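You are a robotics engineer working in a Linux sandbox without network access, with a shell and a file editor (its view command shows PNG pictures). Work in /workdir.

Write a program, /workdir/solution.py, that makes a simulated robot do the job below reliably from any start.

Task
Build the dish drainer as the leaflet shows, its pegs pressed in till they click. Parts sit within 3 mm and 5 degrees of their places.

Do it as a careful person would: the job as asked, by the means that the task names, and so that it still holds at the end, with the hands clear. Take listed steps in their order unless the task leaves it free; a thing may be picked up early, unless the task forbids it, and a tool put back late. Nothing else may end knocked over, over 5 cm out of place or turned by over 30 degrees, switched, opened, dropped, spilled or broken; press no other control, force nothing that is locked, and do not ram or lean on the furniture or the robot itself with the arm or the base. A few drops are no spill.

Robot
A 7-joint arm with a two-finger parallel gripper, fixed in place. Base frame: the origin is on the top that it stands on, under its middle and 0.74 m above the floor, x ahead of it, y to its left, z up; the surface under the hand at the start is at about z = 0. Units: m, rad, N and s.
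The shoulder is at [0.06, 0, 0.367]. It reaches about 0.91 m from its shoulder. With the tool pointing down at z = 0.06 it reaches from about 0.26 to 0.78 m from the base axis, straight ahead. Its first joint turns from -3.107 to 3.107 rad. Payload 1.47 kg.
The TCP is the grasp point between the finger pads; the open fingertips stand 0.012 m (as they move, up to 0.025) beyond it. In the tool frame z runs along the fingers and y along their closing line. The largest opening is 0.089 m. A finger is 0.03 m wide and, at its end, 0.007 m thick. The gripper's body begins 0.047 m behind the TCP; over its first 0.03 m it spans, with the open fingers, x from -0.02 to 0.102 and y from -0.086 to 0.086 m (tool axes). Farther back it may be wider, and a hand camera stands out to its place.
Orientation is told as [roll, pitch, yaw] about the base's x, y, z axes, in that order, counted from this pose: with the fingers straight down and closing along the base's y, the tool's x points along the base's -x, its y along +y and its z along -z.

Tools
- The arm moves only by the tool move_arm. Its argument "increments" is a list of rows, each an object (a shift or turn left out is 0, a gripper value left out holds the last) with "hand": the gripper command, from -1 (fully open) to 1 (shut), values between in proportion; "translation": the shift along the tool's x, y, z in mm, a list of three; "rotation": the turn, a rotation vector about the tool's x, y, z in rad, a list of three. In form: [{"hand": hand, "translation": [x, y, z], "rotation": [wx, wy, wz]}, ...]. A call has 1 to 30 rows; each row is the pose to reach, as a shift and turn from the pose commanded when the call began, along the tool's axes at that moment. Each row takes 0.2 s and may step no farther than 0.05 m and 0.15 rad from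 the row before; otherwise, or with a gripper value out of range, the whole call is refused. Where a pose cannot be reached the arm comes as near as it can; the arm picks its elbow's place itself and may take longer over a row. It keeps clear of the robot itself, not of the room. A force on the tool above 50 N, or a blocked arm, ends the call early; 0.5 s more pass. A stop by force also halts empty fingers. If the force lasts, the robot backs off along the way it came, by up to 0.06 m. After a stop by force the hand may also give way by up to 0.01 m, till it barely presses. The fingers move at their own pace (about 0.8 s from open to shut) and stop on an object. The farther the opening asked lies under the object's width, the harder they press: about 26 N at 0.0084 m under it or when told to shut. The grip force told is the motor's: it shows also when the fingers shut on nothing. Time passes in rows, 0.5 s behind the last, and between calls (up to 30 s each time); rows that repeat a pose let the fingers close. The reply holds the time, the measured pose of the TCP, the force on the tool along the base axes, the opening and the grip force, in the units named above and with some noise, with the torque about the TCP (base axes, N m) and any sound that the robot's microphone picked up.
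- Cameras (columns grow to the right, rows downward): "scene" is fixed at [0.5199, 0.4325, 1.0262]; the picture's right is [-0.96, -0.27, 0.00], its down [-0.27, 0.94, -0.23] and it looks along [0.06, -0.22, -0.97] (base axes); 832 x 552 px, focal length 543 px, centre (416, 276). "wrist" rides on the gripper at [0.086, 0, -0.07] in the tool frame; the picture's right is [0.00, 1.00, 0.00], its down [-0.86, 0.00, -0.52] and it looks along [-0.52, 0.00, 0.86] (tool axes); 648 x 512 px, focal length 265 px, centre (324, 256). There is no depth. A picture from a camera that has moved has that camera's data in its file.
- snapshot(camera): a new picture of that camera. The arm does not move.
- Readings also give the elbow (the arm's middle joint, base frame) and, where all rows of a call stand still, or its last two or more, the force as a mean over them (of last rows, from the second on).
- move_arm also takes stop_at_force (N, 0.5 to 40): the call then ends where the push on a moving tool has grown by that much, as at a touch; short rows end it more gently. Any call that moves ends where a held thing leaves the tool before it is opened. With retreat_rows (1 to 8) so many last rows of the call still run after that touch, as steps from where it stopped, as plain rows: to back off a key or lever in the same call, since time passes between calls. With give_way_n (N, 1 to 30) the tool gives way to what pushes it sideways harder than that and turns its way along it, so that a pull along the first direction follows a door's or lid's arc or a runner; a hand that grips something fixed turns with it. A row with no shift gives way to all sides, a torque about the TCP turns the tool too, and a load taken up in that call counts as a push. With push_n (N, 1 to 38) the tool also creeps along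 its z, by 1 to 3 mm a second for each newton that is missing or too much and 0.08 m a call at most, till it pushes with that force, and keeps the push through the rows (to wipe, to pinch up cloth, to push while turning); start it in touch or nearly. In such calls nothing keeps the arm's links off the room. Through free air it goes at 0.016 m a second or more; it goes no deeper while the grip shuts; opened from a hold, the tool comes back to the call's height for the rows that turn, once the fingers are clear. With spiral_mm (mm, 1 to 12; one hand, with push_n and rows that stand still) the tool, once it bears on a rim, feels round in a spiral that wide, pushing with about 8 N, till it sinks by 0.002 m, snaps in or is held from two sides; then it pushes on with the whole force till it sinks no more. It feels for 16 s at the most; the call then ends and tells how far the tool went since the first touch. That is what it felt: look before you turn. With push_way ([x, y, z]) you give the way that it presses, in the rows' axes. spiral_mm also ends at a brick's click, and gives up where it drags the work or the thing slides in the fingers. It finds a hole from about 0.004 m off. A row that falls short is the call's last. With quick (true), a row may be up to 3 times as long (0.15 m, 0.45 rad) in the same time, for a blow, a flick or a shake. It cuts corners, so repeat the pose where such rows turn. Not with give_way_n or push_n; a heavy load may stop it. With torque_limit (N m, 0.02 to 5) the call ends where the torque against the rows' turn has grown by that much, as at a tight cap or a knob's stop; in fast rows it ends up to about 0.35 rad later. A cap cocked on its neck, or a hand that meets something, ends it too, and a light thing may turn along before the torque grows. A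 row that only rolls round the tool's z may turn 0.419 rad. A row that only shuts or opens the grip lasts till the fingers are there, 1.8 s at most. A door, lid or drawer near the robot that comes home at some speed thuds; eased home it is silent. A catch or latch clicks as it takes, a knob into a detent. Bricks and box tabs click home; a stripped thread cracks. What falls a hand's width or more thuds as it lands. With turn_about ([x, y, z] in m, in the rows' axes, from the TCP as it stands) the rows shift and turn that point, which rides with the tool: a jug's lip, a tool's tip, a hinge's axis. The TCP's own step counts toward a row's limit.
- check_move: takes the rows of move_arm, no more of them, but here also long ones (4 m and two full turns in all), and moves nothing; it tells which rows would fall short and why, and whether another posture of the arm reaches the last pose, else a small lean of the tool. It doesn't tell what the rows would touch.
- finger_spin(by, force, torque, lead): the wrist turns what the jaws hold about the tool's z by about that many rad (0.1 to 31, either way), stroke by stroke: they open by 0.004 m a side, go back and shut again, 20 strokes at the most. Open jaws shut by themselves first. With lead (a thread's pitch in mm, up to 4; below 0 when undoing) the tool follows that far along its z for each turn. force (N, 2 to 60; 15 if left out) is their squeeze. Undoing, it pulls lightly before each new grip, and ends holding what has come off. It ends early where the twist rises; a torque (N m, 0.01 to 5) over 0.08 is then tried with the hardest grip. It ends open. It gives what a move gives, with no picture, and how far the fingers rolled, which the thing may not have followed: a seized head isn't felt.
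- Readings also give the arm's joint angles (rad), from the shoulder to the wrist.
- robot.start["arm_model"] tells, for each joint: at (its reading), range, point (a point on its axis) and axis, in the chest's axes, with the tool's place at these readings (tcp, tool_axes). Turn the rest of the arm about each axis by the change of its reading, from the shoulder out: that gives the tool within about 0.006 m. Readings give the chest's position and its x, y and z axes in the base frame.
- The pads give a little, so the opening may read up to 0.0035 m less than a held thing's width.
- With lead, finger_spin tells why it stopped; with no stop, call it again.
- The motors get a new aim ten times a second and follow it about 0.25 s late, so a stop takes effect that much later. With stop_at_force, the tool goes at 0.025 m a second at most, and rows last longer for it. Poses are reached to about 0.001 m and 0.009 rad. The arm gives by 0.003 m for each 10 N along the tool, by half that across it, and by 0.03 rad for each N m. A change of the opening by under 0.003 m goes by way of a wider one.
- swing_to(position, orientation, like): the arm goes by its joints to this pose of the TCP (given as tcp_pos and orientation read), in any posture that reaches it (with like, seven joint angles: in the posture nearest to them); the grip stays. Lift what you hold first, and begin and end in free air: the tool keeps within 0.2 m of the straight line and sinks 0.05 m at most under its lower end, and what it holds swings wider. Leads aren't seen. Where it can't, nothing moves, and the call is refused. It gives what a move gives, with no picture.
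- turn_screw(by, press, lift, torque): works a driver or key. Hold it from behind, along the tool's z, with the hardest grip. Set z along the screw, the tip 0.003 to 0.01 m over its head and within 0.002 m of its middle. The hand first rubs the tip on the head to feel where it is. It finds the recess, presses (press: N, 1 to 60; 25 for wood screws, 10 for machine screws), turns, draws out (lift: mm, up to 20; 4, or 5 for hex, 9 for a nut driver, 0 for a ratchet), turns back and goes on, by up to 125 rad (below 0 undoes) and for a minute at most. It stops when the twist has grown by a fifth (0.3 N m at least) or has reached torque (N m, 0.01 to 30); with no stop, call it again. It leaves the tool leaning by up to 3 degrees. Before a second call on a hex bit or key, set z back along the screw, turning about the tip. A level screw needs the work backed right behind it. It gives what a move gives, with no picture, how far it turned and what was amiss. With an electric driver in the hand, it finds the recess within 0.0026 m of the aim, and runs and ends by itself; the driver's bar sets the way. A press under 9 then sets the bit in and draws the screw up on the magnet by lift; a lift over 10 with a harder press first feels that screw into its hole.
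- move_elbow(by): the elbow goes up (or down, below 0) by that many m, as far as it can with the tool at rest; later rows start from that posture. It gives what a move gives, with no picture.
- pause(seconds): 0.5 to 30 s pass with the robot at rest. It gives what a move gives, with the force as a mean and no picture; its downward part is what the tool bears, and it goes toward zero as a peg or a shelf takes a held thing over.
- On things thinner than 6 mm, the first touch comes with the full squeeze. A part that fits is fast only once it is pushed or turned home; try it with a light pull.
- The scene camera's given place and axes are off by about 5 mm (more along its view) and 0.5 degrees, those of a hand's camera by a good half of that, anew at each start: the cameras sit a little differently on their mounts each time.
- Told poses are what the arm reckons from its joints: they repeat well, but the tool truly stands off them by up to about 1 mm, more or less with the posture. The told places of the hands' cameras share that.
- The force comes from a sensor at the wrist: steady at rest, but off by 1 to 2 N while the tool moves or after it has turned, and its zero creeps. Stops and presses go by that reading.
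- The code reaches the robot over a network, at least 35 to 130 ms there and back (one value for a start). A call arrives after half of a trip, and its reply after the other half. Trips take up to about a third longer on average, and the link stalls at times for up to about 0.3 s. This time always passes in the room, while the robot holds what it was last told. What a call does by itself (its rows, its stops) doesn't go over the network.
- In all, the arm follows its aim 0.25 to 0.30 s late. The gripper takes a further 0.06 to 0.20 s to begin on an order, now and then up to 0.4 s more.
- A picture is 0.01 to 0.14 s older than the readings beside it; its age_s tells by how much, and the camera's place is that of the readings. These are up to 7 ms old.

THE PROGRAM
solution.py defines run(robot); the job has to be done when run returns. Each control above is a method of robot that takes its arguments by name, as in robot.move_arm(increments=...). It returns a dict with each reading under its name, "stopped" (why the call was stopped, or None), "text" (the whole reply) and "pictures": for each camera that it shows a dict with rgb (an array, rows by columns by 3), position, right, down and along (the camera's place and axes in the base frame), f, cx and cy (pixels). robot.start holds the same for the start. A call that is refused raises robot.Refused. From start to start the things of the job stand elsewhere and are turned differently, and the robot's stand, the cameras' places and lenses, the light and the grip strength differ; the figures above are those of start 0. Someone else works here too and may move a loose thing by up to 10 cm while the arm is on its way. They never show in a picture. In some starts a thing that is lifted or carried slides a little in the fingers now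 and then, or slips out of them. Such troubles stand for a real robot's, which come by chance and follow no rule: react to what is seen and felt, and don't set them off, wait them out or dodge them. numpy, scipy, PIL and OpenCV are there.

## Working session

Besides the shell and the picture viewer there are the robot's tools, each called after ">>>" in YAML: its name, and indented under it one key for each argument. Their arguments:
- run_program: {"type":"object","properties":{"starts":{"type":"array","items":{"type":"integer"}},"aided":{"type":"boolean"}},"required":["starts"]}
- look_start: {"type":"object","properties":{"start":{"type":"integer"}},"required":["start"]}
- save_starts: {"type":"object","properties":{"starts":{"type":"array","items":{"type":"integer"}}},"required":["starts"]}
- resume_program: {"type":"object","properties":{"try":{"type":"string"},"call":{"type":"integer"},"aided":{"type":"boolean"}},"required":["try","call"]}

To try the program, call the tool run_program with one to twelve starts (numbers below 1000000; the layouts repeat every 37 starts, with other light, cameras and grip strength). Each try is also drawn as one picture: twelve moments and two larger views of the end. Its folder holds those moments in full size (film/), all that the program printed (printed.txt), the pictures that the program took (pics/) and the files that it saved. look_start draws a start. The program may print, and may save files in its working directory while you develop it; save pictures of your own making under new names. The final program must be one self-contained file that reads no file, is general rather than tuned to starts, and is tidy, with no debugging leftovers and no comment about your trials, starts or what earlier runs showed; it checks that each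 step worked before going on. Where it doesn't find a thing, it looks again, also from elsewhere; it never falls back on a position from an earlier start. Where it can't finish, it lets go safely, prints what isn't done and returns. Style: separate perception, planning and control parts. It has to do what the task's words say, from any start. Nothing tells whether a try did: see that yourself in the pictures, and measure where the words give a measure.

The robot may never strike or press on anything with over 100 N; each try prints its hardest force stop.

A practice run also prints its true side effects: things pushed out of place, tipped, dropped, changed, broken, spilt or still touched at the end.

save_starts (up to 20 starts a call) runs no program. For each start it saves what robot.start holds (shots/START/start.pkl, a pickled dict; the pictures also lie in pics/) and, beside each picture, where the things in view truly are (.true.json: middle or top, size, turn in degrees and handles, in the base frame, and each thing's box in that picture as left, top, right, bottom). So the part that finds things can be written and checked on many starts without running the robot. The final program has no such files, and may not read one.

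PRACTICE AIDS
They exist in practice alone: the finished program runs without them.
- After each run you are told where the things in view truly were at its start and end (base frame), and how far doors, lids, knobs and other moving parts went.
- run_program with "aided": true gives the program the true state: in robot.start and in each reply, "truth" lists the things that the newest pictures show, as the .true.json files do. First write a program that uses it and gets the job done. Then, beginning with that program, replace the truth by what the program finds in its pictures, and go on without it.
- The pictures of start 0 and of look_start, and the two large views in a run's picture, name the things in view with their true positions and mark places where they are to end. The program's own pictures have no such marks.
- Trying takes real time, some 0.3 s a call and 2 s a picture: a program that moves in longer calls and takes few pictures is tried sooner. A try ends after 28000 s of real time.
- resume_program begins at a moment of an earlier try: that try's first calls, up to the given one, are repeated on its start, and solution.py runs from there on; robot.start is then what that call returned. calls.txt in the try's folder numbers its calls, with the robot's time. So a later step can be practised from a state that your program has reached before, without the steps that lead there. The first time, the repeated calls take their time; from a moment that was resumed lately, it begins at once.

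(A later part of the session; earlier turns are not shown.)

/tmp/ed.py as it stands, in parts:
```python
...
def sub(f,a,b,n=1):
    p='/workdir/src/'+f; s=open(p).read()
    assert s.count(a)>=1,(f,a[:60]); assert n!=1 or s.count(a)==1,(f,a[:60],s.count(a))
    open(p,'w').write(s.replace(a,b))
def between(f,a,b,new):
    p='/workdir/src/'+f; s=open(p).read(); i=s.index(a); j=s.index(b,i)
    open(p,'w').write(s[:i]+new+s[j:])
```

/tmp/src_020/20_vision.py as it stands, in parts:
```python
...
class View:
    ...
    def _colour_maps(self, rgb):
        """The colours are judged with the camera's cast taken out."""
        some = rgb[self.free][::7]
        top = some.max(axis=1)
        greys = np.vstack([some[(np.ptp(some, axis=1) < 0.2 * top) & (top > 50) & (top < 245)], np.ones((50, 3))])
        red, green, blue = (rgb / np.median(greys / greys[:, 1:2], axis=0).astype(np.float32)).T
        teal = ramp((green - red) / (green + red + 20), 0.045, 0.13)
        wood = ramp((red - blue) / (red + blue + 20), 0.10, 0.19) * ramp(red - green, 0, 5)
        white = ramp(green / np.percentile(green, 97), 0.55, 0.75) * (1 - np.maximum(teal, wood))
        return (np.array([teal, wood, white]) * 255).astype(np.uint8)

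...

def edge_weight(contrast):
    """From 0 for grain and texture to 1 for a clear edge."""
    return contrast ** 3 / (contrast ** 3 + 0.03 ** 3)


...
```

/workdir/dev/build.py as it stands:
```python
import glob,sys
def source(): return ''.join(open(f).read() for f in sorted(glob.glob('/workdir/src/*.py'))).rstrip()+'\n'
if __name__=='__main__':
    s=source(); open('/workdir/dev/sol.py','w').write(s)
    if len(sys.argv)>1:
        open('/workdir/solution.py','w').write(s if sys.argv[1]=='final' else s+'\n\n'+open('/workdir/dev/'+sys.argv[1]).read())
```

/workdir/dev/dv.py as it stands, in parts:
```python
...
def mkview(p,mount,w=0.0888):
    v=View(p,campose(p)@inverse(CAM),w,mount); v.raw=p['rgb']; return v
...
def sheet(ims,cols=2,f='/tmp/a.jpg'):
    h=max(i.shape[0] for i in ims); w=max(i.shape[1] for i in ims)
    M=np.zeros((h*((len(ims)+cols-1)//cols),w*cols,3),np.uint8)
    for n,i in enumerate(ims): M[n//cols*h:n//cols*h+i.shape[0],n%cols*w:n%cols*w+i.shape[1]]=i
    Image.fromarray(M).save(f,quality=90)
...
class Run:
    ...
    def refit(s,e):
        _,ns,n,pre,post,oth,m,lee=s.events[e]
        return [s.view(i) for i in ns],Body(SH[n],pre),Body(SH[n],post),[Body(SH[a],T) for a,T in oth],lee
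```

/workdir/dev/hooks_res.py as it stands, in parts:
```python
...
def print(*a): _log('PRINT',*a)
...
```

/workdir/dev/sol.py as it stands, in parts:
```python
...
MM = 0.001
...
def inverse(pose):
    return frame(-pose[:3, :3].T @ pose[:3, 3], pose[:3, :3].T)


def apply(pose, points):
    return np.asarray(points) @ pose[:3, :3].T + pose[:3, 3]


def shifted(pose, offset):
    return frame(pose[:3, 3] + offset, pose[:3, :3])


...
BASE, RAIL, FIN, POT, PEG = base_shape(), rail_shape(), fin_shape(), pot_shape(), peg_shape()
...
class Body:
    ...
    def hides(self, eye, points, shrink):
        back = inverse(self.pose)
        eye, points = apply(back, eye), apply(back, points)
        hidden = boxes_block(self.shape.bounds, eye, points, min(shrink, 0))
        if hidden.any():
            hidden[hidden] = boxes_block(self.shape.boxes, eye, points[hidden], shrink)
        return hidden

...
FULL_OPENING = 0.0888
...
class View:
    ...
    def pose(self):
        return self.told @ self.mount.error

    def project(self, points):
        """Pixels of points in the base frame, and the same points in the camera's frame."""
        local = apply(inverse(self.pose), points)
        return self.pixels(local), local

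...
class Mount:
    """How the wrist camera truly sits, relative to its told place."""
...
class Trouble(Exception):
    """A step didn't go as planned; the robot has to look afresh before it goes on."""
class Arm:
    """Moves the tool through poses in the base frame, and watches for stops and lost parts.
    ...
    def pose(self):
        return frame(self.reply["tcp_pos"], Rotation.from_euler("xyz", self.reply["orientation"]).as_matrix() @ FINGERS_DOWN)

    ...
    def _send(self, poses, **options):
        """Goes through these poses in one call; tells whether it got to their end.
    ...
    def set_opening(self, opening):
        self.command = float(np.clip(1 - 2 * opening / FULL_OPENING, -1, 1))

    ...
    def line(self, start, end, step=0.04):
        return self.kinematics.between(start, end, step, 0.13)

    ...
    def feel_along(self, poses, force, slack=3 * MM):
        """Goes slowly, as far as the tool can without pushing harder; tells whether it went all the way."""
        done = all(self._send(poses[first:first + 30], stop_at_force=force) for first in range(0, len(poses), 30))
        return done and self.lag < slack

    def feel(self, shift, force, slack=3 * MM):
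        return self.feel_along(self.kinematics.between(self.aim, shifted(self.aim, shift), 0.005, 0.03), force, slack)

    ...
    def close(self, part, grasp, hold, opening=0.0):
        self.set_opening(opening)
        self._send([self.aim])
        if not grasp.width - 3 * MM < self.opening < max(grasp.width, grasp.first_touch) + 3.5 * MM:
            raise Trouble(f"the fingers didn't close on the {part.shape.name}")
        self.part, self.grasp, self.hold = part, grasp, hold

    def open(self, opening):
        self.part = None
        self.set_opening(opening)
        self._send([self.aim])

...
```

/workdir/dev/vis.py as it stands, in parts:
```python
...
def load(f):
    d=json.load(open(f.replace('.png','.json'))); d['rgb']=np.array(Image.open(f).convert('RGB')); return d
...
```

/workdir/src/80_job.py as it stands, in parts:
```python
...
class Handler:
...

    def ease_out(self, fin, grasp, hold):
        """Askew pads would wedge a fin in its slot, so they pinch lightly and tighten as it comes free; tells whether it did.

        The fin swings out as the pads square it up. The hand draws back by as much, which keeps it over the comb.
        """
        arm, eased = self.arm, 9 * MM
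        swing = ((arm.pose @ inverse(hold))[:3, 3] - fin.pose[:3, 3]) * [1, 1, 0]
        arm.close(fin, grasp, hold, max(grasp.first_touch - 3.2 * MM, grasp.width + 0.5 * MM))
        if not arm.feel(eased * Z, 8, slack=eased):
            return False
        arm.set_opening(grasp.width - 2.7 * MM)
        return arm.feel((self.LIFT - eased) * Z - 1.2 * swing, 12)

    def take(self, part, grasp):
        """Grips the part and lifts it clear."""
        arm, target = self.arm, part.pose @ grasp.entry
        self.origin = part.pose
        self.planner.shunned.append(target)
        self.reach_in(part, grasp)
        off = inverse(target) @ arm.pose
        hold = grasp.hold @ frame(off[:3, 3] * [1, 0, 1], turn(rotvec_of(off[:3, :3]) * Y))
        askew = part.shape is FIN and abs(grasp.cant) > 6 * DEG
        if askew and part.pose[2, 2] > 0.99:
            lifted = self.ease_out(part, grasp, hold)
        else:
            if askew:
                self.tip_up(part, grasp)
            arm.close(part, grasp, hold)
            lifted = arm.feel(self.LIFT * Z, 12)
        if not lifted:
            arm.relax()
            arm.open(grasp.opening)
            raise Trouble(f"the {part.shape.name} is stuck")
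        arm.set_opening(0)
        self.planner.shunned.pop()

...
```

>>> save_starts:
  starts: [200,201,202,203,204,205,206,207,208,209,210,211,212,213,214,215,216,217,218,219]

```text
shots/200: start.pkl, pics/000_scene.true.json, pics/000_wrist.true.json
shots/201: start.pkl, pics/000_scene.true.json, pics/000_wrist.true.json
shots/202: start.pkl, pics/000_scene.true.json, pics/000_wrist.true.json
shots/203: start.pkl, pics/000_scene.true.json, pics/000_wrist.true.json
shots/204: start.pkl, pics/000_scene.true.json, pics/000_wrist.true.json
shots/205: start.pkl, pics/000_scene.true.json, pics/000_wrist.true.json
shots/206: start.pkl, pics/000_scene.true.json, pics/000_wrist.true.json
shots/207: start.pkl, pics/000_scene.true.json, pics/000_wrist.true.json
shots/208: start.pkl, pics/000_scene.true.json, pics/000_wrist.true.json
shots/209: start.pkl, pics/000_scene.true.json, pics/000_wrist.true.json
shots/210: start.pkl, pics/000_scene.true.json, pics/000_wrist.true.json
shots/211: start.pkl, pics/000_scene.true.json, pics/000_wrist.true.json
shots/212: start.pkl, pics/000_scene.true.json, pics/000_wrist.true.json
shots/213: start.pkl, pics/000_scene.true.json, pics/000_wrist.true.json
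shots/214: start.pkl, pics/000_scene.true.json, pics/000_wrist.true.json
start 215: the simulator could not run this start; take another
shots/216: start.pkl, pics/000_scene.true.json, pics/000_wrist.true.json
shots/217: start.pkl, pics/000_scene.true.json, pics/000_wrist.true.json
shots/218: start.pkl, pics/000_scene.true.json, pics/000_wrist.true.json
shots/219: start.pkl, pics/000_scene.true.json, pics/000_wrist.true.json
```

```bash
cd /workdir; ls shots | tr '\n' ' '
```

```text
0 1 10 11 12 13 14 15 16 17 18 19 2 20 200 201 202 203 204 205 206 207 208 209 21 210 211 212 213 214 216 217 218 219 22 23 24 25 26 27 28 29 3 30 31 32 33 34 35 36 4 5 6 7 8 9 
```

>>> save_starts:
  starts: [220,221,222,223,224,225,226,227,228,229,230,231,232,233,234,235,236,237,238,239]

```text
shots/220: start.pkl, pics/000_scene.true.json, pics/000_wrist.true.json
shots/221: start.pkl, pics/000_scene.true.json, pics/000_wrist.true.json
shots/222: start.pkl, pics/000_scene.true.json, pics/000_wrist.true.json
shots/223: start.pkl, pics/000_scene.true.json, pics/000_wrist.true.json
shots/224: start.pkl, pics/000_scene.true.json, pics/000_wrist.true.json
shots/225: start.pkl, pics/000_scene.true.json, pics/000_wrist.true.json
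shots/226: start.pkl, pics/000_scene.true.json, pics/000_wrist.true.json
shots/227: start.pkl, pics/000_scene.true.json, pics/000_wrist.true.json
start 228: the simulator could not run this start; take another
shots/229: start.pkl, pics/000_scene.true.json, pics/000_wrist.true.json
shots/230: start.pkl, pics/000_scene.true.json, pics/000_wrist.true.json
shots/231: start.pkl, pics/000_scene.true.json, pics/000_wrist.true.json
shots/232: start.pkl, pics/000_scene.true.json, pics/000_wrist.true.json
shots/233: start.pkl, pics/000_scene.true.json, pics/000_wrist.true.json
shots/234: start.pkl, pics/000_scene.true.json, pics/000_wrist.true.json
shots/235: start.pkl, pics/000_scene.true.json, pics/000_wrist.true.json
shots/236: start.pkl, pics/000_scene.true.json, pics/000_wrist.true.json
shots/237: start.pkl, pics/000_scene.true.json, pics/000_wrist.true.json
shots/238: start.pkl, pics/000_scene.true.json, pics/000_wrist.true.json
shots/239: start.pkl, pics/000_scene.true.json, pics/000_wrist.true.json
```

```bash
cd /workdir/dev; cat > t.py <<'E'
from dv import *
def old(some):
    top=some.max(axis=1)
    greys=np.vstack([some[(np.ptp(some,axis=1)<0.2*top)&(top>50)&(top<245)],np.ones((50,3))])
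    return np.median(greys/greys[:,1:2],axis=0)
def new(some):
    some=some[(some.max(axis=1)>40)&(some.max(axis=1)<200)]
    cast=np.ones(3)
    for tol in (0.36,0.2,0.12):
        c=some/cast
        greys=np.vstack([some[np.ptp(c,axis=1)<tol*c.max(axis=1)],np.tile(cast,(50,1))])
        cast=np.median(greys/greys[:,1:2],axis=0)
    return cast
rows=[];ims=[]
S=[(int(d.split('/')[-1]),pickle.load(open(d+'/start.pkl','rb')),json.load(open(d+'/pics/000_wrist.true.json'))) for d in glob.glob('/workdir/shots/*')]
for n,s,tr in sorted(S,key=lambda x:x[0]):
    v=mkview(s['pictures']['wrist'],Mount())
    rgb=cv2.GaussianBlur(np.asarray(v.raw,np.float32),(0,0),0.7).reshape(-1,3)
    some=rgb[v.free][::7]
    th=tr if isinstance(tr,list) else tr.get('things',tr)
    b=[t for t in th if t['name']=='drainer base']
    if not b: continue
    c=np.array(b[0]['centre'] if 'centre' in b[0] else b[0]['middle'])
    g=np.mgrid[-0.1:0.18:0.004,0.115:0.135:0.004,0:1].reshape(3,-1).T+[c[0],c[1],0.008]
    cells=v.cells(v.project(g)[0]); px=rgb[cells][v.free[cells]]
    if len(px)<5: continue
    m=np.median(px,0)
    rows.append((m[0]/m[1],m[2]/m[1],n,m[1],*old(some)[[0,2]],*new(some)[[0,2]])); ims.append(v.raw[::2,::2])
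o=np.argsort([r[0]-r[1] for r in rows])
for i in list(o[:5])+list(o[-12:]): print(np.round(rows[i],2))
A=np.array(rows); print(len(A),'old err',np.abs(A[:,4:6]-A[:,:2]).max(0),'new err',np.abs(A[:,6:8]-A[:,:2]).max(0),'level',A[:,3].min(),A[:,3].max())
sheet([ims[i] for i in list(o[:4])+list(o[-8:])+list(np.argsort(A[:,3])[[0,1,-2,-1]])],4)
E
./py t.py
```

```text
[  0.91   1.1  218.   113.49   0.97   1.     0.98   0.99]
[  0.94   1.06 219.   121.15   1.     0.97   1.02   0.96]
[  0.96   1.04 202.   115.53   1.03   0.95   1.04   0.93]
[ 0.97  1.04  2.   86.9   1.03  0.95  1.04  0.95]
[  0.94   1.01   8.   117.25   1.01   0.93   1.03   0.92]
[  1.03   0.92 201.    81.26   1.06   0.89   1.11   0.83]
[  1.01   0.9  217.    95.6    1.03   0.89   1.07   0.84]
[  1.     0.87  20.   122.1    1.04   0.92   1.06   0.91]
[  1.05   0.93 208.    87.27   1.07   0.92   1.14   0.85]
[  1.03   0.89 232.   102.43   1.04   0.89   1.1    0.82]
[  1.04   0.9  213.   113.44   1.04   0.89   1.1    0.78]
[  1.04   0.9   25.   118.26   1.05   0.9    1.1    0.81]
[ 1.05  0.9   3.   98.24  1.06  0.9   1.11  0.83]
[  1.03   0.88 214.   104.37   1.05   0.88   1.11   0.8 ]
[ 1.05  0.9  26.   93.03  1.06  0.89  1.11  0.82]
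[  1.06   0.9    0.   115.05   1.07   0.9    1.12   0.81]
[  1.13   0.89 225.   146.82   1.03   0.89   1.15   0.89]
66 old err [0.1058 0.0965] new err [0.1165 0.1147] level 68.006103515625 146.822998046875
```

View /tmp/a.jpg

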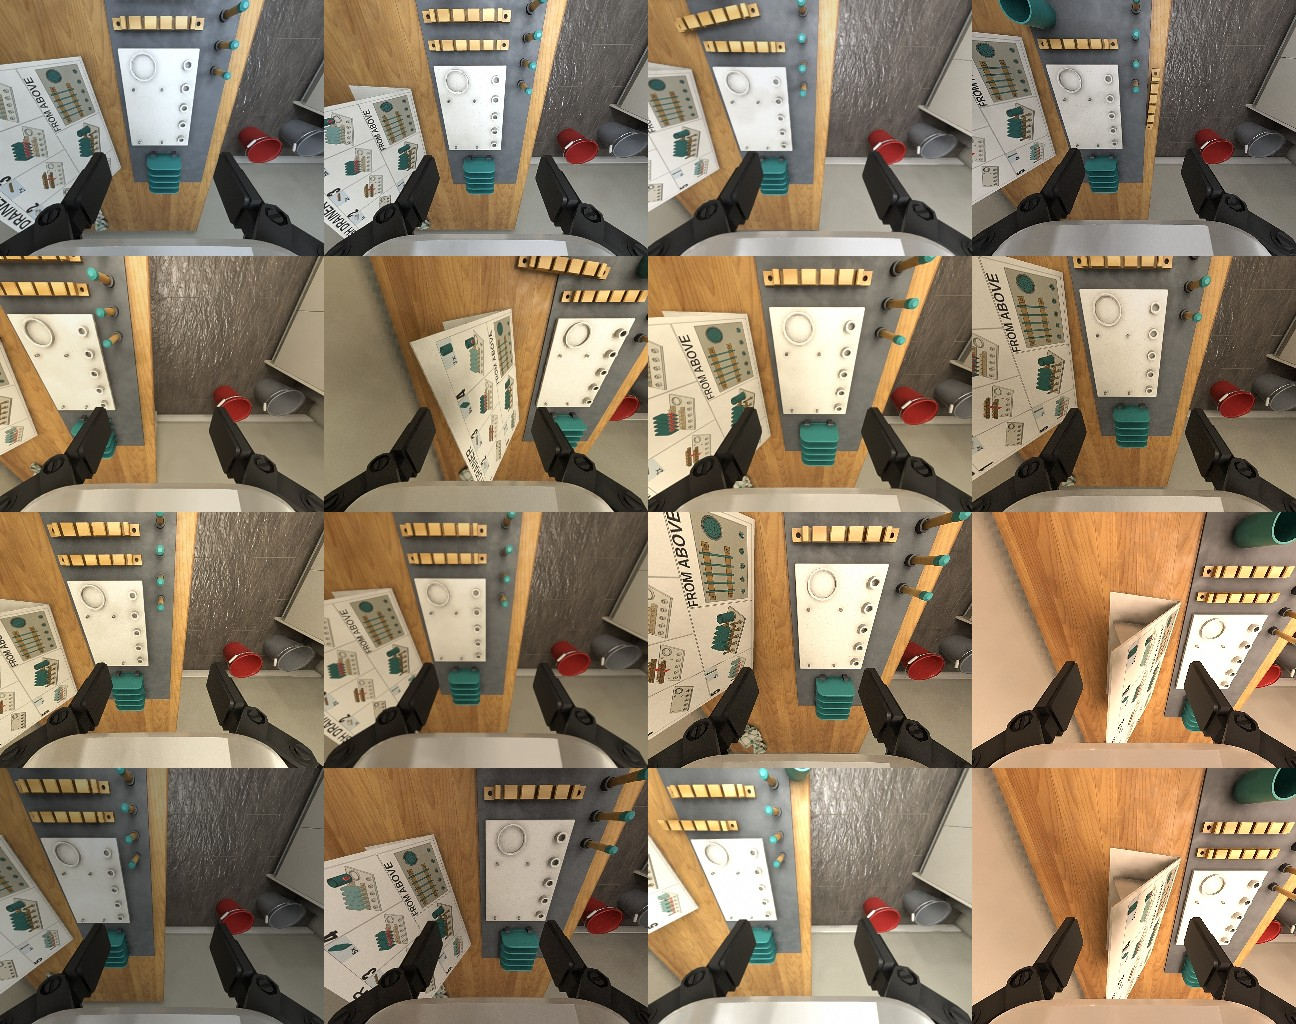

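```bash
cd /workdir/dev; cat > t.py <<'E'
from dv import *
def old(some):
    top=some.max(axis=1)
    greys=np.vstack([some[(np.ptp(some,axis=1)<0.2*top)&(top>50)&(top<245)],np.ones((50,3))])
    return np.median(greys/greys[:,1:2],axis=0)
def new(some):
    some=some[(some.max(axis=1)>50)&(some.max(axis=1)<200)]
    cast=np.ones(3)
    for tol in (0.3,0.16,0.12):
        c=some/cast
        greys=np.vstack([some[np.ptp(c,axis=1)<tol*c.max(axis=1)],np.tile(cast,(50,1))])
        cast=np.median(greys/greys[:,1:2],axis=0)
    return cast
for d in ['027_start87','027_start83','027_start80','021_start72','020_start66','015_start0','020_start61']:
    R=Run(d)
    for est in (old,new):
        fin=[];bg=[];cs=[];wh=[];rail=[];bgw=[]
        for e,ev in enumerate(R.events[:88]):
            if ev[0]=='refit' and ev[2] in('fin','rail','peg','pot') and len(ev[1])==1 and ev[7] is not None:
                V,pre,post,oth,lee=R.refit(e); v=V[0]
                rgb=cv2.GaussianBlur(np.asarray(v.raw,np.float32),(0,0),0.7).reshape(-1,3)
                c=est(rgb[v.free][::7]); cs.append(c); r,g,b=(rgb/c).T; t=(g-r)/(g+r+20); w=(r-b)/(r+b+20)
                sp=apply(post.pose,post.shape.spots); cells=v.cells(v.project(sp)[0]); sh=v.free[cells]
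                for o in oth: sh=sh&~o.hides(v.pose[:3,3],sp,0)
                if ev[2]=='fin': fin.append(t[cells][sh])
                if ev[2]=='rail': rail.append(w[cells][sh])
                base=[o for o in oth if o.shape is BASE][0]
                g=np.mgrid[-0.35:0.35:0.01,-0.1:0.15:0.01,0:1].reshape(3,-1).T
                inb=(np.abs(g[:,0])<0.15)&(np.abs(g[:,1])<0.1)
                g[~inb,2]=-0.015
                sp=apply(base.pose,g); cells=v.cells(v.project(sp)[0]); sh=v.free[cells]
                for o in oth+[post]:
                    if o.shape is not BASE: sh=sh&~o.hides(v.pose[:3,3],sp,-0.004)
                bg.append(t[cells][sh&~inb]); wh.append(w[cells][sh&inb])
        f,b,w,ra=map(np.concatenate,(fin,bg,wh,rail))
        print(d[-7:],est.__name__,'cast',np.mean(cs,0)[[0,2]].round(2),np.std(cs,0)[[0,2]].round(2),'fin',np.percentile(f,[2,10,50]).round(3),'board',np.percentile(b,[50,90,98]).round(3),'rail',np.percentile(ra,[5,25,50]).round(3),'basew',np.percentile(w,[50,90,98]).round(3))
E
./py t.py
```

```text
start87 old cast [1.01 0.9 ] [0.04 0.05] fin [0.008 0.042 0.14 ] board [-0.058 -0.017  0.001] rail [0.317 0.391 0.427] basew [0.099 0.167 0.195]
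start87 new cast [1.16 0.85] [0.02 0.02] fin [0.064 0.099 0.197] board [0.005 0.024 0.056] rail [0.25  0.312 0.331] basew [-0.017  0.059  0.102]
start83 old cast [1.07 0.9 ] [0. 0.] fin [0.086 0.112 0.229] board [0.001 0.006 0.029] rail [0.256 0.303 0.329] basew [0.033 0.067 0.102]
start83 new cast [1.1  0.88] [0.04 0.03] fin [0.087 0.113 0.23 ] board [0.006 0.041 0.047] rail [0.252 0.273 0.311] basew [-0.017  0.051  0.091]
start80 old cast [1.02 0.97] [0.02 0.03] fin [0.098 0.129 0.247] board [0.019 0.028 0.031] rail [0.248 0.277 0.296] basew [0.002 0.049 0.062]
start80 new cast [1.02 0.98] [0.03 0.04] fin [0.084 0.119 0.245] board [0.02  0.037 0.041] rail [0.234 0.275 0.295] basew [0.001 0.058 0.074]
start72 old cast [1.04 0.92] [0.01 0.01] fin [0.098 0.124 0.233] board [0.003 0.01  0.015] rail [0.248 0.29  0.333] basew [0.026 0.058 0.088]
start72 new cast [1.06 0.9 ] [0.03 0.03] fin [0.098 0.125 0.234] board [0.016 0.028 0.033] rail [0.244 0.278 0.308] basew [-0.003  0.044  0.072]
start66 old cast [0.99 0.95] [0.02 0.03] fin [0.099 0.12  0.249] board [0.018 0.03  0.033] rail [0.254 0.284 0.316] basew [0.004 0.049 0.069]
start66 new cast [0.99 0.96] [0.04 0.04] fin [0.085 0.11  0.246] board [0.007 0.041 0.044] rail [0.253 0.291 0.308] basew [0.015 0.061 0.081]
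_start0 old cast [1.06 0.9 ] [0. 0.] fin [0.088 0.114 0.249] board [0.    0.008 0.025] rail [0.227 0.314 0.34 ] basew [0.028 0.067 0.109]
_start0 new cast [1.08 0.88] [0.03 0.03] fin [0.089 0.116 0.249] board [0.009 0.031 0.039] rail [0.226 0.302 0.329] basew [-0.007  0.05   0.099]
start61 old cast [1.02 0.92] [0.01 0.02] fin [0.083 0.106 0.211] board [0.01  0.022 0.029] rail [0.228 0.293 0.308] basew [0.006 0.045 0.083]
start61 new cast [1.02 0.92] [0.03 0.03] fin [0.08  0.105 0.209] board [0.01  0.031 0.037] rail [0.234 0.29  0.301] basew [0.002 0.049 0.09 ]
```

```bash
cd /workdir/dev; cat /tmp/ed.py; cat mkres.py; cat > /tmp/e1.py <<'E'
exec(open('/tmp/ed.py').read())
sub('20_vision.py','''        some = rgb[self.free][::7]
        top = some.max(axis=1)
        greys = np.vstack([some[(np.ptp(some, axis=1) < 0.2 * top) & (top > 50) & (top < 245)], np.ones((50, 3))])
        red, green, blue = (rgb / np.median(greys / greys[:, 1:2], axis=0).astype(np.float32)).T
''','''        red, green, blue = (rgb / colour_cast(rgb[self.free][::7])).T
''')
sub('20_vision.py','''def edge_weight(contrast):''','''def colour_cast(pixels):
    """The colour that grey things have in a picture, narrowed down from the roughly grey pixels."""
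    pixels = pixels[(pixels.max(axis=1) > 50) & (pixels.max(axis=1) < 200)]
    cast = np.ones(3)
    for tolerance in (0.3, 0.16, 0.12):
        neutral = pixels / cast
        greys = np.vstack([pixels[np.ptp(neutral, axis=1) < tolerance * neutral.max(axis=1)], np.tile(cast, (50, 1))])
        cast = np.median(greys / greys[:, 1:2], axis=0)
    return cast.astype(np.float32)


def edge_weight(contrast):''')
E
python3 /tmp/e1.py; sed -n 128,146p ../runs/027_start81/calls.txt | cut -c1-150
```

```text
import sys
def sub(f,a,b,n=1):
    p='/workdir/src/'+f; s=open(p).read()
    assert s.count(a)>=1,(f,a[:60]); assert n!=1 or s.count(a)==1,(f,a[:60],s.count(a))
    open(p,'w').write(s.replace(a,b))
def between(f,a,b,new):
    p='/workdir/src/'+f; s=open(p).read(); i=s.index(a); j=s.index(b,i)
    open(p,'w').write(s[:i]+new+s[j:])
"""mkres.py RUN CALL N : dev build that restores the scene as last known before CALL and stops after N plans"""
import sys,pickle,re,subprocess
ALL=[]
for k in range(1,len(sys.argv),3):
    run,call,n=sys.argv[k],int(sys.argv[k+1]),int(sys.argv[k+2])
    ev=pickle.load(open(f'/workdir/runs/{run}/dump.pkl','rb'))[1]; L=open(f'/workdir/runs/{run}/log.txt').read().split('\n')
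    e=[int(m.group(2)) for l in L for m in [re.search(r' c(\d+) .*(?:PLAN|FOUND) e(\d+)',l)] if m and int(m.group(1))<=call][-1]
    t=[float(m.group(1)) for l in L for m in [re.match(r' *([\d.]+) c(\d+) ',l)] if m and int(m.group(2))<=call][-1]
    st=ev[e][2] if ev[e][0]=='find' else ev[e][1]
    ALL.append(dict(t=t,n=n,mount=st['mount'].tolist(),bodies=[(a,T.tolist()) for a,T in st['bodies']]))
src=open('/workdir/dev/hooks.py').read()+f'''
_ALL={ALL!r}; _ST={{}}
_init0=Builder.__init__
def _init(self,robot):
    _ST.update(min(_ALL,key=lambda s:abs(s['t']-robot.start['t']))); _log('RESUME',_ST['t'],robot.start['t'])
    _init0(self,robot); sc=self.scene; sc.mount.error=np.array(_ST['mount']); SH={{s.name:s for s in (BASE,RAIL,FIN,POT,PEG,COMB,PEG_HOLDER)}}
    for a,T in _ST['bodies']:
        b=Body(SH[a],np.array(T))
        if a=='base': sc.base=b
        else: (sc.parts if b.shape in STEPS else sc.holders).append(b)
    self.observer.calibrated=True
Builder.__init__=_init
class _Stop(BaseException): pass
_so=Builder.seat_one; _cnt=[0]
def _seat_one(self,shape):
    _cnt[0]+=1
    if _cnt[0]>_ST['n']: raise _Stop()
    _so(self,shape); _log('SEATED')
    if _cnt[0]>=_ST['n']: raise _Stop()
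Builder.seat_one=_seat_one
_run2=run
def run(robot):
    try: _run2(robot)
    except _Stop: pass
'''
open('/workdir/dev/hooks_res.py','w').write(src); subprocess.run(['/workdir/dev/py','build.py','hooks_res.py'],cwd='/workdir/dev')
128 204.2 s move_arm
129 205.5 s move_arm
130 206.5 s move_arm
131 207.6 s swing_to
132 207.7 s snapshot
133 211.2 s move_arm
134 212.7 s swing_to
135 213.7 s move_arm
136 214.5 s move_arm
137 214.7 s snapshot
138 215.9 s move_arm
139 218.0 s move_arm
140 219.5 s move_arm
141 221.1 s move_arm
142 222.6 s move_arm
143 223.4 s move_arm
144 224.7 s move_arm
145 225.7 s move_arm
146 228.2 s move_arm
```

```bash
cd /workdir/dev; ./py build.py; cat sol.py > ../solution.py; cat >> ../solution.py <<'E'

def run(robot):
    arm=Arm(robot,None); arm.command=arm.sent=1-2*0.0137/FULL_OPENING
    def rep(): r=arm.reply; print(np.round(np.array(r['tcp_pos'])*1000,1),np.round(arm.aim[:3,3]*1000,1),r['ft_force'],r['wrist_torque'],r['width'],r['gripper_force'],r['stopped'])
    rep(); arm.aim=shifted(arm.aim,np.array([0.0011,0.0004,-0.0003]))
    a=arm.aim
    for k in range(1,15):
        if k==4: arm.set_opening(0.0033)
        arm._send([shifted(a,Z*0.002*k+Z*0.003)]); rep()
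E
```

```text
(no output)
```

>>> resume_program:
  try: "027_start81"
  call: 140
  aided: true

```text
start 81: the program ran to its end; ended at 233 s after 14 calls; force stops 0; side effects: rack fin0 is still touched; picture: runs/030_start81/film.png
truly, at the start (base frame, m): slotted rail middle [0.33, 0.03, 0.022], turned -90.0 degrees; slotted rail middle [0.282, -0.03, 0.022], turned -91.0 degrees; plate fin middle [0.87, 0.045, 0.048], turned 180.0 degrees; plate fin middle [0.836, 0.045, 0.048], turned 180.0 degrees; plate fin middle [0.802, 0.045, 0.048], turned 180.0 degrees; plate fin middle [0.768, 0.045, 0.048], turned 180.0 degrees; plate fin middle [0.734, 0.045, 0.048], turned 180.0 degrees; cutlery pot middle [0.22, -0.105, 0.053], turned -2.0 degrees; cup peg middle [0.43, 0.182, 0.054], turned 180.0 degrees; cup peg middle [0.372, 0.182, 0.054], turned 180.0 degrees; cup peg middle [0.314, 0.182, 0.054], turned 180.0 degrees; cup peg middle [0.256, 0.182, 0.054], turned 180.0 degrees; cup peg middle [0.198, 0.182, 0.054], turned 180.0 degrees; drainer base middle [0.53, 0.03, 0.024], turned 180.0 degrees; grey work board middle [0.53, 0.065, 0.016], turned 180.0 degrees; dish drainer leaflet middle [0.531, -0.272, 0.133], turned 177.0 degrees
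truly, at the end (base frame, m): slotted rail middle [0.57, -0.042, 0.037], turned -180.0 degrees; slotted rail middle [0.57, 0.039, 0.037], turned 0.0 degrees; plate fin middle [0.883, 0.046, 0.079], turned 180.0 degrees; plate fin middle [0.604, -0.001, 0.066], turned -180.0 degrees; plate fin middle [0.571, -0.001, 0.066], turned 180.0 degrees; plate fin middle [0.537, -0.001, 0.066], turned 180.0 degrees; plate fin middle [0.502, -0.001, 0.066], turned -180.0 degrees; cup peg middle [0.43, 0.182, 0.054], turned -180.0 degrees; cup peg middle [0.372, 0.182, 0.054], turned -180.0 degrees; cup peg middle [0.314, 0.182, 0.054], turned -180.0 degrees; cup peg middle [0.256, 0.182, 0.054], turned -180.0 degrees; cup peg middle [0.198, 0.182, 0.054], turned -180.0 degrees; grey work board middle [0.53, 0.065, 0.016], turned -180.0 degrees; drainer base middle [0.53, 0.03, 0.024], turned -180.0 degrees
[864.3  43.2  84. ] [864.3  43.2  84. ] [-4.2, 0.1, 2.1] [-0.07, 0.33, -0.03] 0.0168 14.1 None
[863.5  43.5  85.5] [865.4  43.6  88.7] [-2.8, 0.0, -1.4] [-0.03, 0.22, 0.0] 0.0165 8.7 None
[863.   43.6  86.9] [865.4  43.6  90.7] [-3.1, 0.2, -1.4] [-0.09, 0.25, -0.02] 0.016 7.8 None
[863.   43.8  88.5] [865.4  43.6  92.7] [-3.4, -0.1, -1.7] [-0.02, 0.28, 0.01] 0.016 7.3 None
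[860.2  43.7  89.1] [865.4  43.6  94.7] [-7.1, -0.1, -1.5] [-0.05, 0.59, 0.0] 0.014 22.8 None
[860.2  43.8  89.5] [865.4  43.6  96.7] [-7.3, -0.4, -2.5] [-0.02, 0.62, -0.05] 0.014 23.2 None
[860.4  43.7  91.4] [865.4  43.6  98.7] [-7.2, -0.2, -2.7] [-0.04, 0.63, 0.06] 0.0135 22.5 None
[860.   44.   93.1] [865.4  43.6 100.7] [-7.6, -0.1, -2.3] [-0.07, 0.6, 0.07] 0.0135 22.5 None
[860.1  44.   95.2] [865.4  43.6 102.7] [-7.5, 0.7, -2.5] [-0.04, 0.61, 0.01] 0.0135 23.5 None
[864.6  44.  102.3] [865.4  43.6 104.7] [0.1, -0.2, -1.4] [0.02, -0.01, 0.01] 0.006 12.3 None
[866.   44.  106.5] [865.4  43.6 106.7] [0.2, -0.1, -0.1] [0.0, 0.05, 0.0] 0.006 11.7 None
[866.   44.2 109.1] [865.4  43.6 108.7] [0.2, 0.2, -0.3] [-0.03, 0.03, -0.01] 0.006 12.3 None
[865.7  44.1 110.7] [865.4  43.6 110.7] [0.0, 0.1, -0.7] [-0.02, 0.0, 0.0] 0.006 11.9 None
[865.9  44.5 112.5] [865.4  43.6 112.7] [0.1, 0.2, -0.4] [-0.03, 0.02, -0.01] 0.006 11.8 None
[865.5  44.3 114.8] [865.4  43.6 114.7] [0.6, 0.0, -0.3] [-0.01, 0.08, 0.01] 0.006 11.7 None
```

```bash
cd /workdir/runs; for s in 80 81 83 84 85 86 87; do echo start $s; grep -E " w 0.00[56]" 027_start$s/log.txt | sed -E 's/.*c([0-9]+) cpu.*w (0\.00[0-9]+) ([0-9.]+) .*/\1:\3/' | tr '\n' ' '; echo; done
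```

```text
start 80
72:27.7 73:27.0 74:27.1 76:27.3 77:27.4 78:27.0 79:27.2 91:27.6 92:27.6 93:27.0 95:27.3 96:26.7 111:15.9 112:15.5 114:15.9 115:15.9 130:12.0 131:11.4 133:11.9 134:11.5 149:6.7 150:6.8 152:6.7 153:6.4 154:7.2 155:7.4 156:7.2 
start 81
65:22.3 66:22.6 67:22.5 69:22.5 70:22.2 83:22.1 84:22.5 85:22.4 87:22.1 88:22.3 89:21.7 104:13.8 105:13.8 107:13.6 108:13.4 109:13.5 123:10.3 124:9.9 126:9.6 127:10.1 282:11.1 283:11.8 285:11.2 286:11.4 
start 83
65:27.4 66:27.1 67:27.2 69:26.8 70:27.5 83:27.4 84:27.5 85:26.8 87:27.5 88:27.5 103:15.5 104:15.6 106:15.0 107:15.4 108:15.3 125:7.7 126:7.3 128:6.9 129:7.0 143:6.5 144:6.8 146:6.4 147:6.3 148:6.2 149:7.0 
start 84
193:27.4 194:27.2 195:27.1 197:26.9 198:27.1 211:26.9 212:27.4 213:27.3 215:27.2 216:27.1 231:14.8 232:15.3 234:14.9 235:15.2 250:14.5 251:13.8 253:13.8 254:14.1 255:14.3 256:13.7 270:12.8 271:13.1 366:27.0 367:27.7 368:27.3 370:27.0 371:26.8 
start 85
64:23.1 65:23.1 66:23.4 68:23.5 69:23.4 70:23.4 82:23.3 83:23.4 84:22.9 86:23.4 87:23.2 88:22.7 102:13.6 103:13.2 105:13.3 106:13.3 120:12.9 121:12.6 123:13.0 124:13.2 173:8.3 174:7.9 176:8.4 177:8.5 178:8.5 179:8.6 
start 86
166:27.3 167:26.9 168:27.4 170:26.8 171:27.1 184:27.8 185:27.3 186:27.6 188:27.5 189:27.2 203:13.2 204:12.4 205:12.4 207:11.7 208:12.2 209:12.6 257:11.0 258:11.1 260:11.1 261:11.1 345:17.9 346:17.4 348:18.1 349:18.0 
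start 87
67:27.0 68:27.4 69:27.3 71:26.8 72:26.6 109:26.7 110:27.9 111:27.0 113:27.8 114:27.2 115:27.6 152:16.4 153:16.1 155:16.4 156:16.0 193:10.1 194:10.8 196:10.4 197:10.5 212:9.9 213:10.6 215:9.8 216:10.0 217:9.8 
```

```bash
cd /workdir/runs; for s in 020_start60 020_start62 015_start0 023_start77 021_start70; do echo start $s; grep -E " w 0.00[56]" $s/log.txt | sed -E 's/.*c([0-9]+) cpu.*w (0\.00[0-9]+) ([0-9.]+) .*/\1:\3/' | tr '\n' ' '; echo; done;  . ../dev/f.sh; f 027_start80 146 153 200; grep -n "set_opening(0)" ../src/*.py /tmp/src_020/*.py; diff /tmp/src_020/60_control.py ../src/60_control.py
```

```text
start 020_start60
65:26.8 66:27.4 67:27.3 69:27.5 70:27.3 82:27.1 83:27.3 84:26.9 86:27.2 87:27.4 102:16.5 103:16.9 105:17.0 106:15.9 120:14.4 121:14.4 123:15.0 124:14.5 139:27.5 140:27.3 142:27.6 143:27.1 144:27.5 145:27.0 
start 020_start62
67:21.2 68:21.8 69:20.9 71:21.1 72:20.9 85:21.0 86:21.4 153:21.4 154:21.4 155:21.6 157:21.4 158:21.9 173:11.8 174:12.0 176:12.4 177:11.7 192:10.0 193:9.7 195:10.2 196:10.2 210:20.8 211:21.6 213:21.0 214:21.6 215:21.8 216:21.0 
start 015_start0
65:25.6 66:25.5 67:25.1 69:24.9 70:25.4 83:25.1 84:25.3 115:25.4 116:25.2 117:25.2 119:25.4 120:25.1 137:25.0 138:24.8 140:25.4 141:25.5 156:17.2 188:25.3 189:25.1 190:24.9 192:25.4 193:24.6 194:25.2 208:12.4 209:12.4 211:12.9 212:13.2 
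start 023_start77
31:5.9 32:19.8 34:19.9 35:19.6 36:19.1 
start 021_start70
65:27.1 66:27.1 67:27.3 69:27.4 70:27.3 83:27.2 84:27.2 85:27.8 87:27.5 88:26.7 89:27.2 104:15.4 105:15.8 107:15.3 108:15.3 123:7.4 124:27.3 126:27.0 127:26.5 142:27.7 143:27.4 145:27.5 146:27.4 147:27.3 
221.4 c146 m 7 {'sf': 8} [0.8643, 0.0942, 0.0847] F [0.2, 0.1, 0.2] w 0.0288 0.0 q3 -0.01 lag [-0.0, 0.1, 0.4]
222.6 c147 m 1  [0.8633, 0.0941, 0.0847] F [-2.6, 0.3, 1.6] w 0.0164 7.6 q3 -0.01 lag [-1.0, -0.0, 0.4]
223.7 c148 m 2 {'sf': 8} [0.8627, 0.0942, 0.0912] F [-2.4, -0.6, -1.1] w 0.0159 6.7 q3 -0.009 lag [-1.6, 0.1, -2.1]
225.9 c149 m 8 {'sf': 12} [0.8337, 0.0938, 0.1121] F [-0.2, -0.2, -0.6] w 0.006 6.7 q3 -0.019 lag [-0.6, -0.4, -0.2]
229.1 c150 m 12  [0.638, 0.0483, 0.1463] F [-1.2, 0.1, 0.0] w 0.006 6.8 q3 0.072 lag [-0.1, -0.1, 0.5]
229.1 c151 HELD e41 fin 0.62 d [-0.1, -0.0, -0.1] err [0.9, -1.0, 0.5] tilt 0.4/0
229.1 c151 REFIT e42 follow_board base 0.61 d [0.2, 0.0, 0.3] [0.0, 0.0, -0.0] err [0.3, -0.8, -1.5] tilt 0.0/0
230.2 c152 m 1  [0.6377, 0.0484, 0.1456] F [-0.8, -0.1, -0.1] w 0.006 6.7 q3 0.066 lag [-0.9, -0.1, -0.7]
231.0 c153 m 1  [0.6393, 0.0484, 0.1464] F [-0.9, 0.1, -0.5] w 0.006 6.4 q3 0.066 lag [-0.3, -0.1, 0.1]
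../src/80_job.py:168:        arm.set_opening(0)
../src/80_job.py:180:        arm.set_opening(0)
../src/80_job.py:245:        arm.set_opening(0)
/tmp/src_020/80_job.py:169:        arm.set_opening(0)
/tmp/src_020/80_job.py:181:        arm.set_opening(0)
/tmp/src_020/80_job.py:246:        arm.set_opening(0)
77c77
<             if self.opening < self.grasp.width - 3.5 * MM:
---
>             if self.opening < self.grasp.width - min(3.5 * MM, self.grasp.width / 3):
```

```bash
cd /workdir/dev; cat > /tmp/e1.py <<'E'
exec(open('/tmp/ed.py').read())
between('80_job.py','    def ease_out(','    def take(','''    def ease_out(self, fin, grasp, hold):
        """Askew pads would wedge a fin in its slot, so they pinch lightly and shut as it comes free; tells whether it did.

        Once free, the fin swings out as the pads square it up. The hand draws back by as much, which keeps it over the comb.
        """
        arm, eased, freed = self.arm, 9 * MM, 24 * MM
        swing = ((arm.pose @ inverse(hold))[:3, 3] - fin.pose[:3, 3]) * [1, 1, 0]
        arm.close(fin, grasp, hold, max(grasp.first_touch - 3.2 * MM, grasp.width + 0.5 * MM))
        free = shifted(arm.aim, freed * Z)
        if not arm.feel(eased * Z, 8, slack=eased):
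            return False
        arm.set_opening(0)
        poses = arm.line(arm.aim, free, 0.005) + arm.line(free, shifted(free, (self.LIFT - freed) * Z - 1.2 * swing), 0.005)
        return arm.feel_along(poses, 14) or arm.opening < grasp.width + 1 * MM

''')
sub('80_job.py','''            raise Trouble(f"the {part.shape.name} is stuck")
        arm.set_opening(0)
''','''            raise Trouble(f"the {part.shape.name} is stuck")
''')
E
python3 /tmp/e1.py; cd ../runs; grep -n "PLAN.*fin" 027_start8[0156]/log.txt | cut -c1-170 | head -40
```

```text
027_start80/log.txt:83:108.8 c66 cpu 26 PLAN e15 fin [734.0, 94.0, 48.0] hold [0.0, 0.0, 64.0] depth 30 cant 0 open 17 pick (270, [-0.0, -0.0]) place (270, [0.0, 0.0]) 
027_start80/log.txt:105:134.2 c84 cpu 28 PLAN e21 fin [768.0, 94.0, 48.0] hold [0.0, 0.0, 64.0] depth 30 cant 0 open 17 pick (270, [0.0, -0.0]) place (270, [0.0, 0.0]) 
027_start80/log.txt:126:158.4 c101 cpu 30 PLAN e27 fin [803.0, 94.0, 48.0] hold [0.0, 0.0, 70.0] depth 24 cant -8 open 20 pick (270, [0.0, -8.0]) place (270, [0.0, 0.0]) 
027_start80/log.txt:149:183.2 c120 cpu 33 PLAN e33 fin [836.0, 94.0, 49.0] hold [0.0, 0.0, 70.0] depth 24 cant -16 open 24 pick (270, [-0.0, -16.0]) place (270, [0.0, 0.0
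027_start80/log.txt:172:209.5 c139 cpu 37 PLAN e39 fin [870.0, 94.0, 48.0] hold [0.0, 0.0, 70.0] depth 24 cant -26 open 29 pick (270, [-0.0, -26.0]) place (270, [0.0, 0.0
027_start81/log.txt:74:102.5 c59 cpu 26 PLAN e13 fin [735.0, 45.0, 48.0] hold [0.0, 0.0, 64.0] depth 30 cant 0 open 17 pick (270, [-0.0, -0.0]) place (270, [0.0, 0.0]) 
027_start81/log.txt:94:126.4 c75 cpu 27 PLAN e19 fin [769.0, 44.0, 48.0] hold [0.0, 0.0, 64.0] depth 30 cant 0 open 17 pick (270, [0.0, -0.0]) place (270, [0.0, 0.0]) 
027_start81/log.txt:117:152.4 c94 cpu 30 PLAN e25 fin [803.0, 44.0, 47.0] hold [0.0, 0.0, 70.0] depth 24 cant -8 open 20 pick (270, [-0.0, -8.0]) place (270, [0.0, 0.0]) 
027_start81/log.txt:141:180.8 c114 cpu 32 PLAN e31 fin [837.0, 44.0, 47.0] hold [0.0, 0.0, 70.0] depth 24 cant -16 open 24 pick (270, [-0.0, -16.0]) place (270, [0.0, 0.0
027_start81/log.txt:163:207.6 c132 cpu 36 PLAN e37 fin [871.0, 44.0, 47.0] hold [0.0, 0.0, 70.0] depth 24 cant -26 open 29 pick (270, [-0.0, -26.0]) place (270, [0.0, 0.0
027_start81/log.txt:209:256.2 c168 cpu 44 PLAN e41 fin [869.0, 45.0, 47.0] hold [0.0, 0.0, 70.0] depth 24 cant -23 open 28 pick (270, [-0.0, -23.0]) place (270, [0.0, 0.0
027_start81/log.txt:252:309.3 c202 cpu 54 PLAN e45 fin [868.0, 44.0, 48.0] hold [0.0, 0.0, 70.0] depth 24 cant 23 open 28 pick (90, [-0.0, -23.0]) place (90, [0.0, 0.0]) 
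027_start81/log.txt:297:362.9 c238 cpu 64 PLAN e49 fin [867.0, 45.0, 48.0] hold [0.0, 0.0, 70.0] depth 24 cant 26 open 29 pick (90, [-1.0, -26.0]) place (90, [0.0, 0.0]) 
027_start81/log.txt:342:419.7 c273 cpu 73 PLAN e53 fin [863.0, 44.0, 48.0] hold [0.0, 0.0, 79.0] depth 15 cant -20 open 23 pick (270, [-0.0, -20.0]) place (270, [0.0, 0.0
027_start85/log.txt:73:101.3 c58 cpu 25 PLAN e13 fin [734.0, 47.0, 46.0] hold [0.0, 0.0, 64.0] depth 30 cant 0 open 17 pick (270, [0.0, -0.0]) place (270, [0.0, 0.0]) 
027_start85/log.txt:94:125.0 c75 cpu 27 PLAN e19 fin [768.0, 47.0, 46.0] hold [0.0, 0.0, 64.0] depth 30 cant 0 open 17 pick (270, [0.0, 0.0]) place (270, [0.0, 0.0]) 
027_start85/log.txt:116:150.7 c93 cpu 29 PLAN e25 fin [802.0, 46.0, 46.0] hold [0.0, 0.0, 70.0] depth 24 cant -8 open 20 pick (270, [-0.0, -8.0]) place (270, [0.0, 0.0]) 
027_start85/log.txt:138:176.7 c111 cpu 32 PLAN e31 fin [836.0, 47.0, 47.0] hold [0.0, 0.0, 70.0] depth 24 cant -16 open 24 pick (270, [0.0, -16.0]) place (270, [0.0, 0.0]
027_start85/log.txt:160:202.3 c129 cpu 35 PLAN e37 fin [870.0, 47.0, 47.0] hold [0.0, 0.0, 70.0] depth 24 cant -26 open 29 pick (270, [-0.0, -26.0]) place (270, [0.0, 0.0
027_start85/log.txt:204:249.7 c164 cpu 44 PLAN e41 fin [870.0, 47.0, 47.0] hold [0.0, 0.0, 70.0] depth 24 cant 26 open 29 pick (90, [0.0, -26.0]) place (90, [0.0, 0.0]) 
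027_start86/log.txt:203:310.8 c160 cpu100 PLAN e25 fin [734.0, -5.0, 47.0] hold [0.0, 0.0, 64.0] depth 30 cant 0 open 17 pick (90, [0.0, -0.0]) place (90, [0.0, 0.0]) 
027_start86/log.txt:223:336.0 c176 cpu102 PLAN e31 fin [768.0, -5.0, 47.0] hold [0.0, 0.0, 64.0] depth 30 cant 0 open 17 pick (90, [-0.0, -0.0]) place (90, [0.0, 0.0]) 
027_start86/log.txt:245:363.0 c194 cpu104 PLAN e37 fin [802.0, -6.0, 47.0] hold [0.0, 0.0, 70.0] depth 24 cant 8 open 20 pick (90, [-0.0, -8.0]) place (90, [0.0, 0.0]) 
027_start86/log.txt:269:389.2 c214 cpu107 PLAN e43 fin [836.0, -6.0, 47.0] hold [0.0, 0.0, 70.0] depth 24 cant 16 open 24 pick (90, [-0.0, -16.0]) place (90, [0.0, 0.0]) 
027_start86/log.txt:312:437.9 c248 cpu116 PLAN e47 fin [836.0, -6.0, 47.0] hold [0.0, 0.0, 70.0] depth 24 cant -16 open 24 pick (270, [-0.0, -16.0]) place (270, [0.0, 0.0
027_start86/log.txt:334:470.8 c266 cpu119 PLAN e53 fin [870.0, -5.0, 47.0] hold [0.0, 0.0, 70.0] depth 24 cant 23 open 28 pick (90, [-1.0, -23.0]) place (90, [0.0, 0.0]) 
027_start86/log.txt:379:522.0 c301 cpu129 PLAN e57 fin [871.0, -5.0, 46.0] hold [0.0, 0.0, 70.0] depth 24 cant 26 open 29 pick (90, [-0.0, -26.0]) place (90, [0.0, 0.0]) 
027_start86/log.txt:424:578.3 c336 cpu138 PLAN e61 fin [866.0, -5.0, 47.0] hold [0.0, 0.0, 70.0] depth 24 cant -23 open 28 pick (270, [-0.0, -23.0]) place (270, [0.0, 0.0
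```

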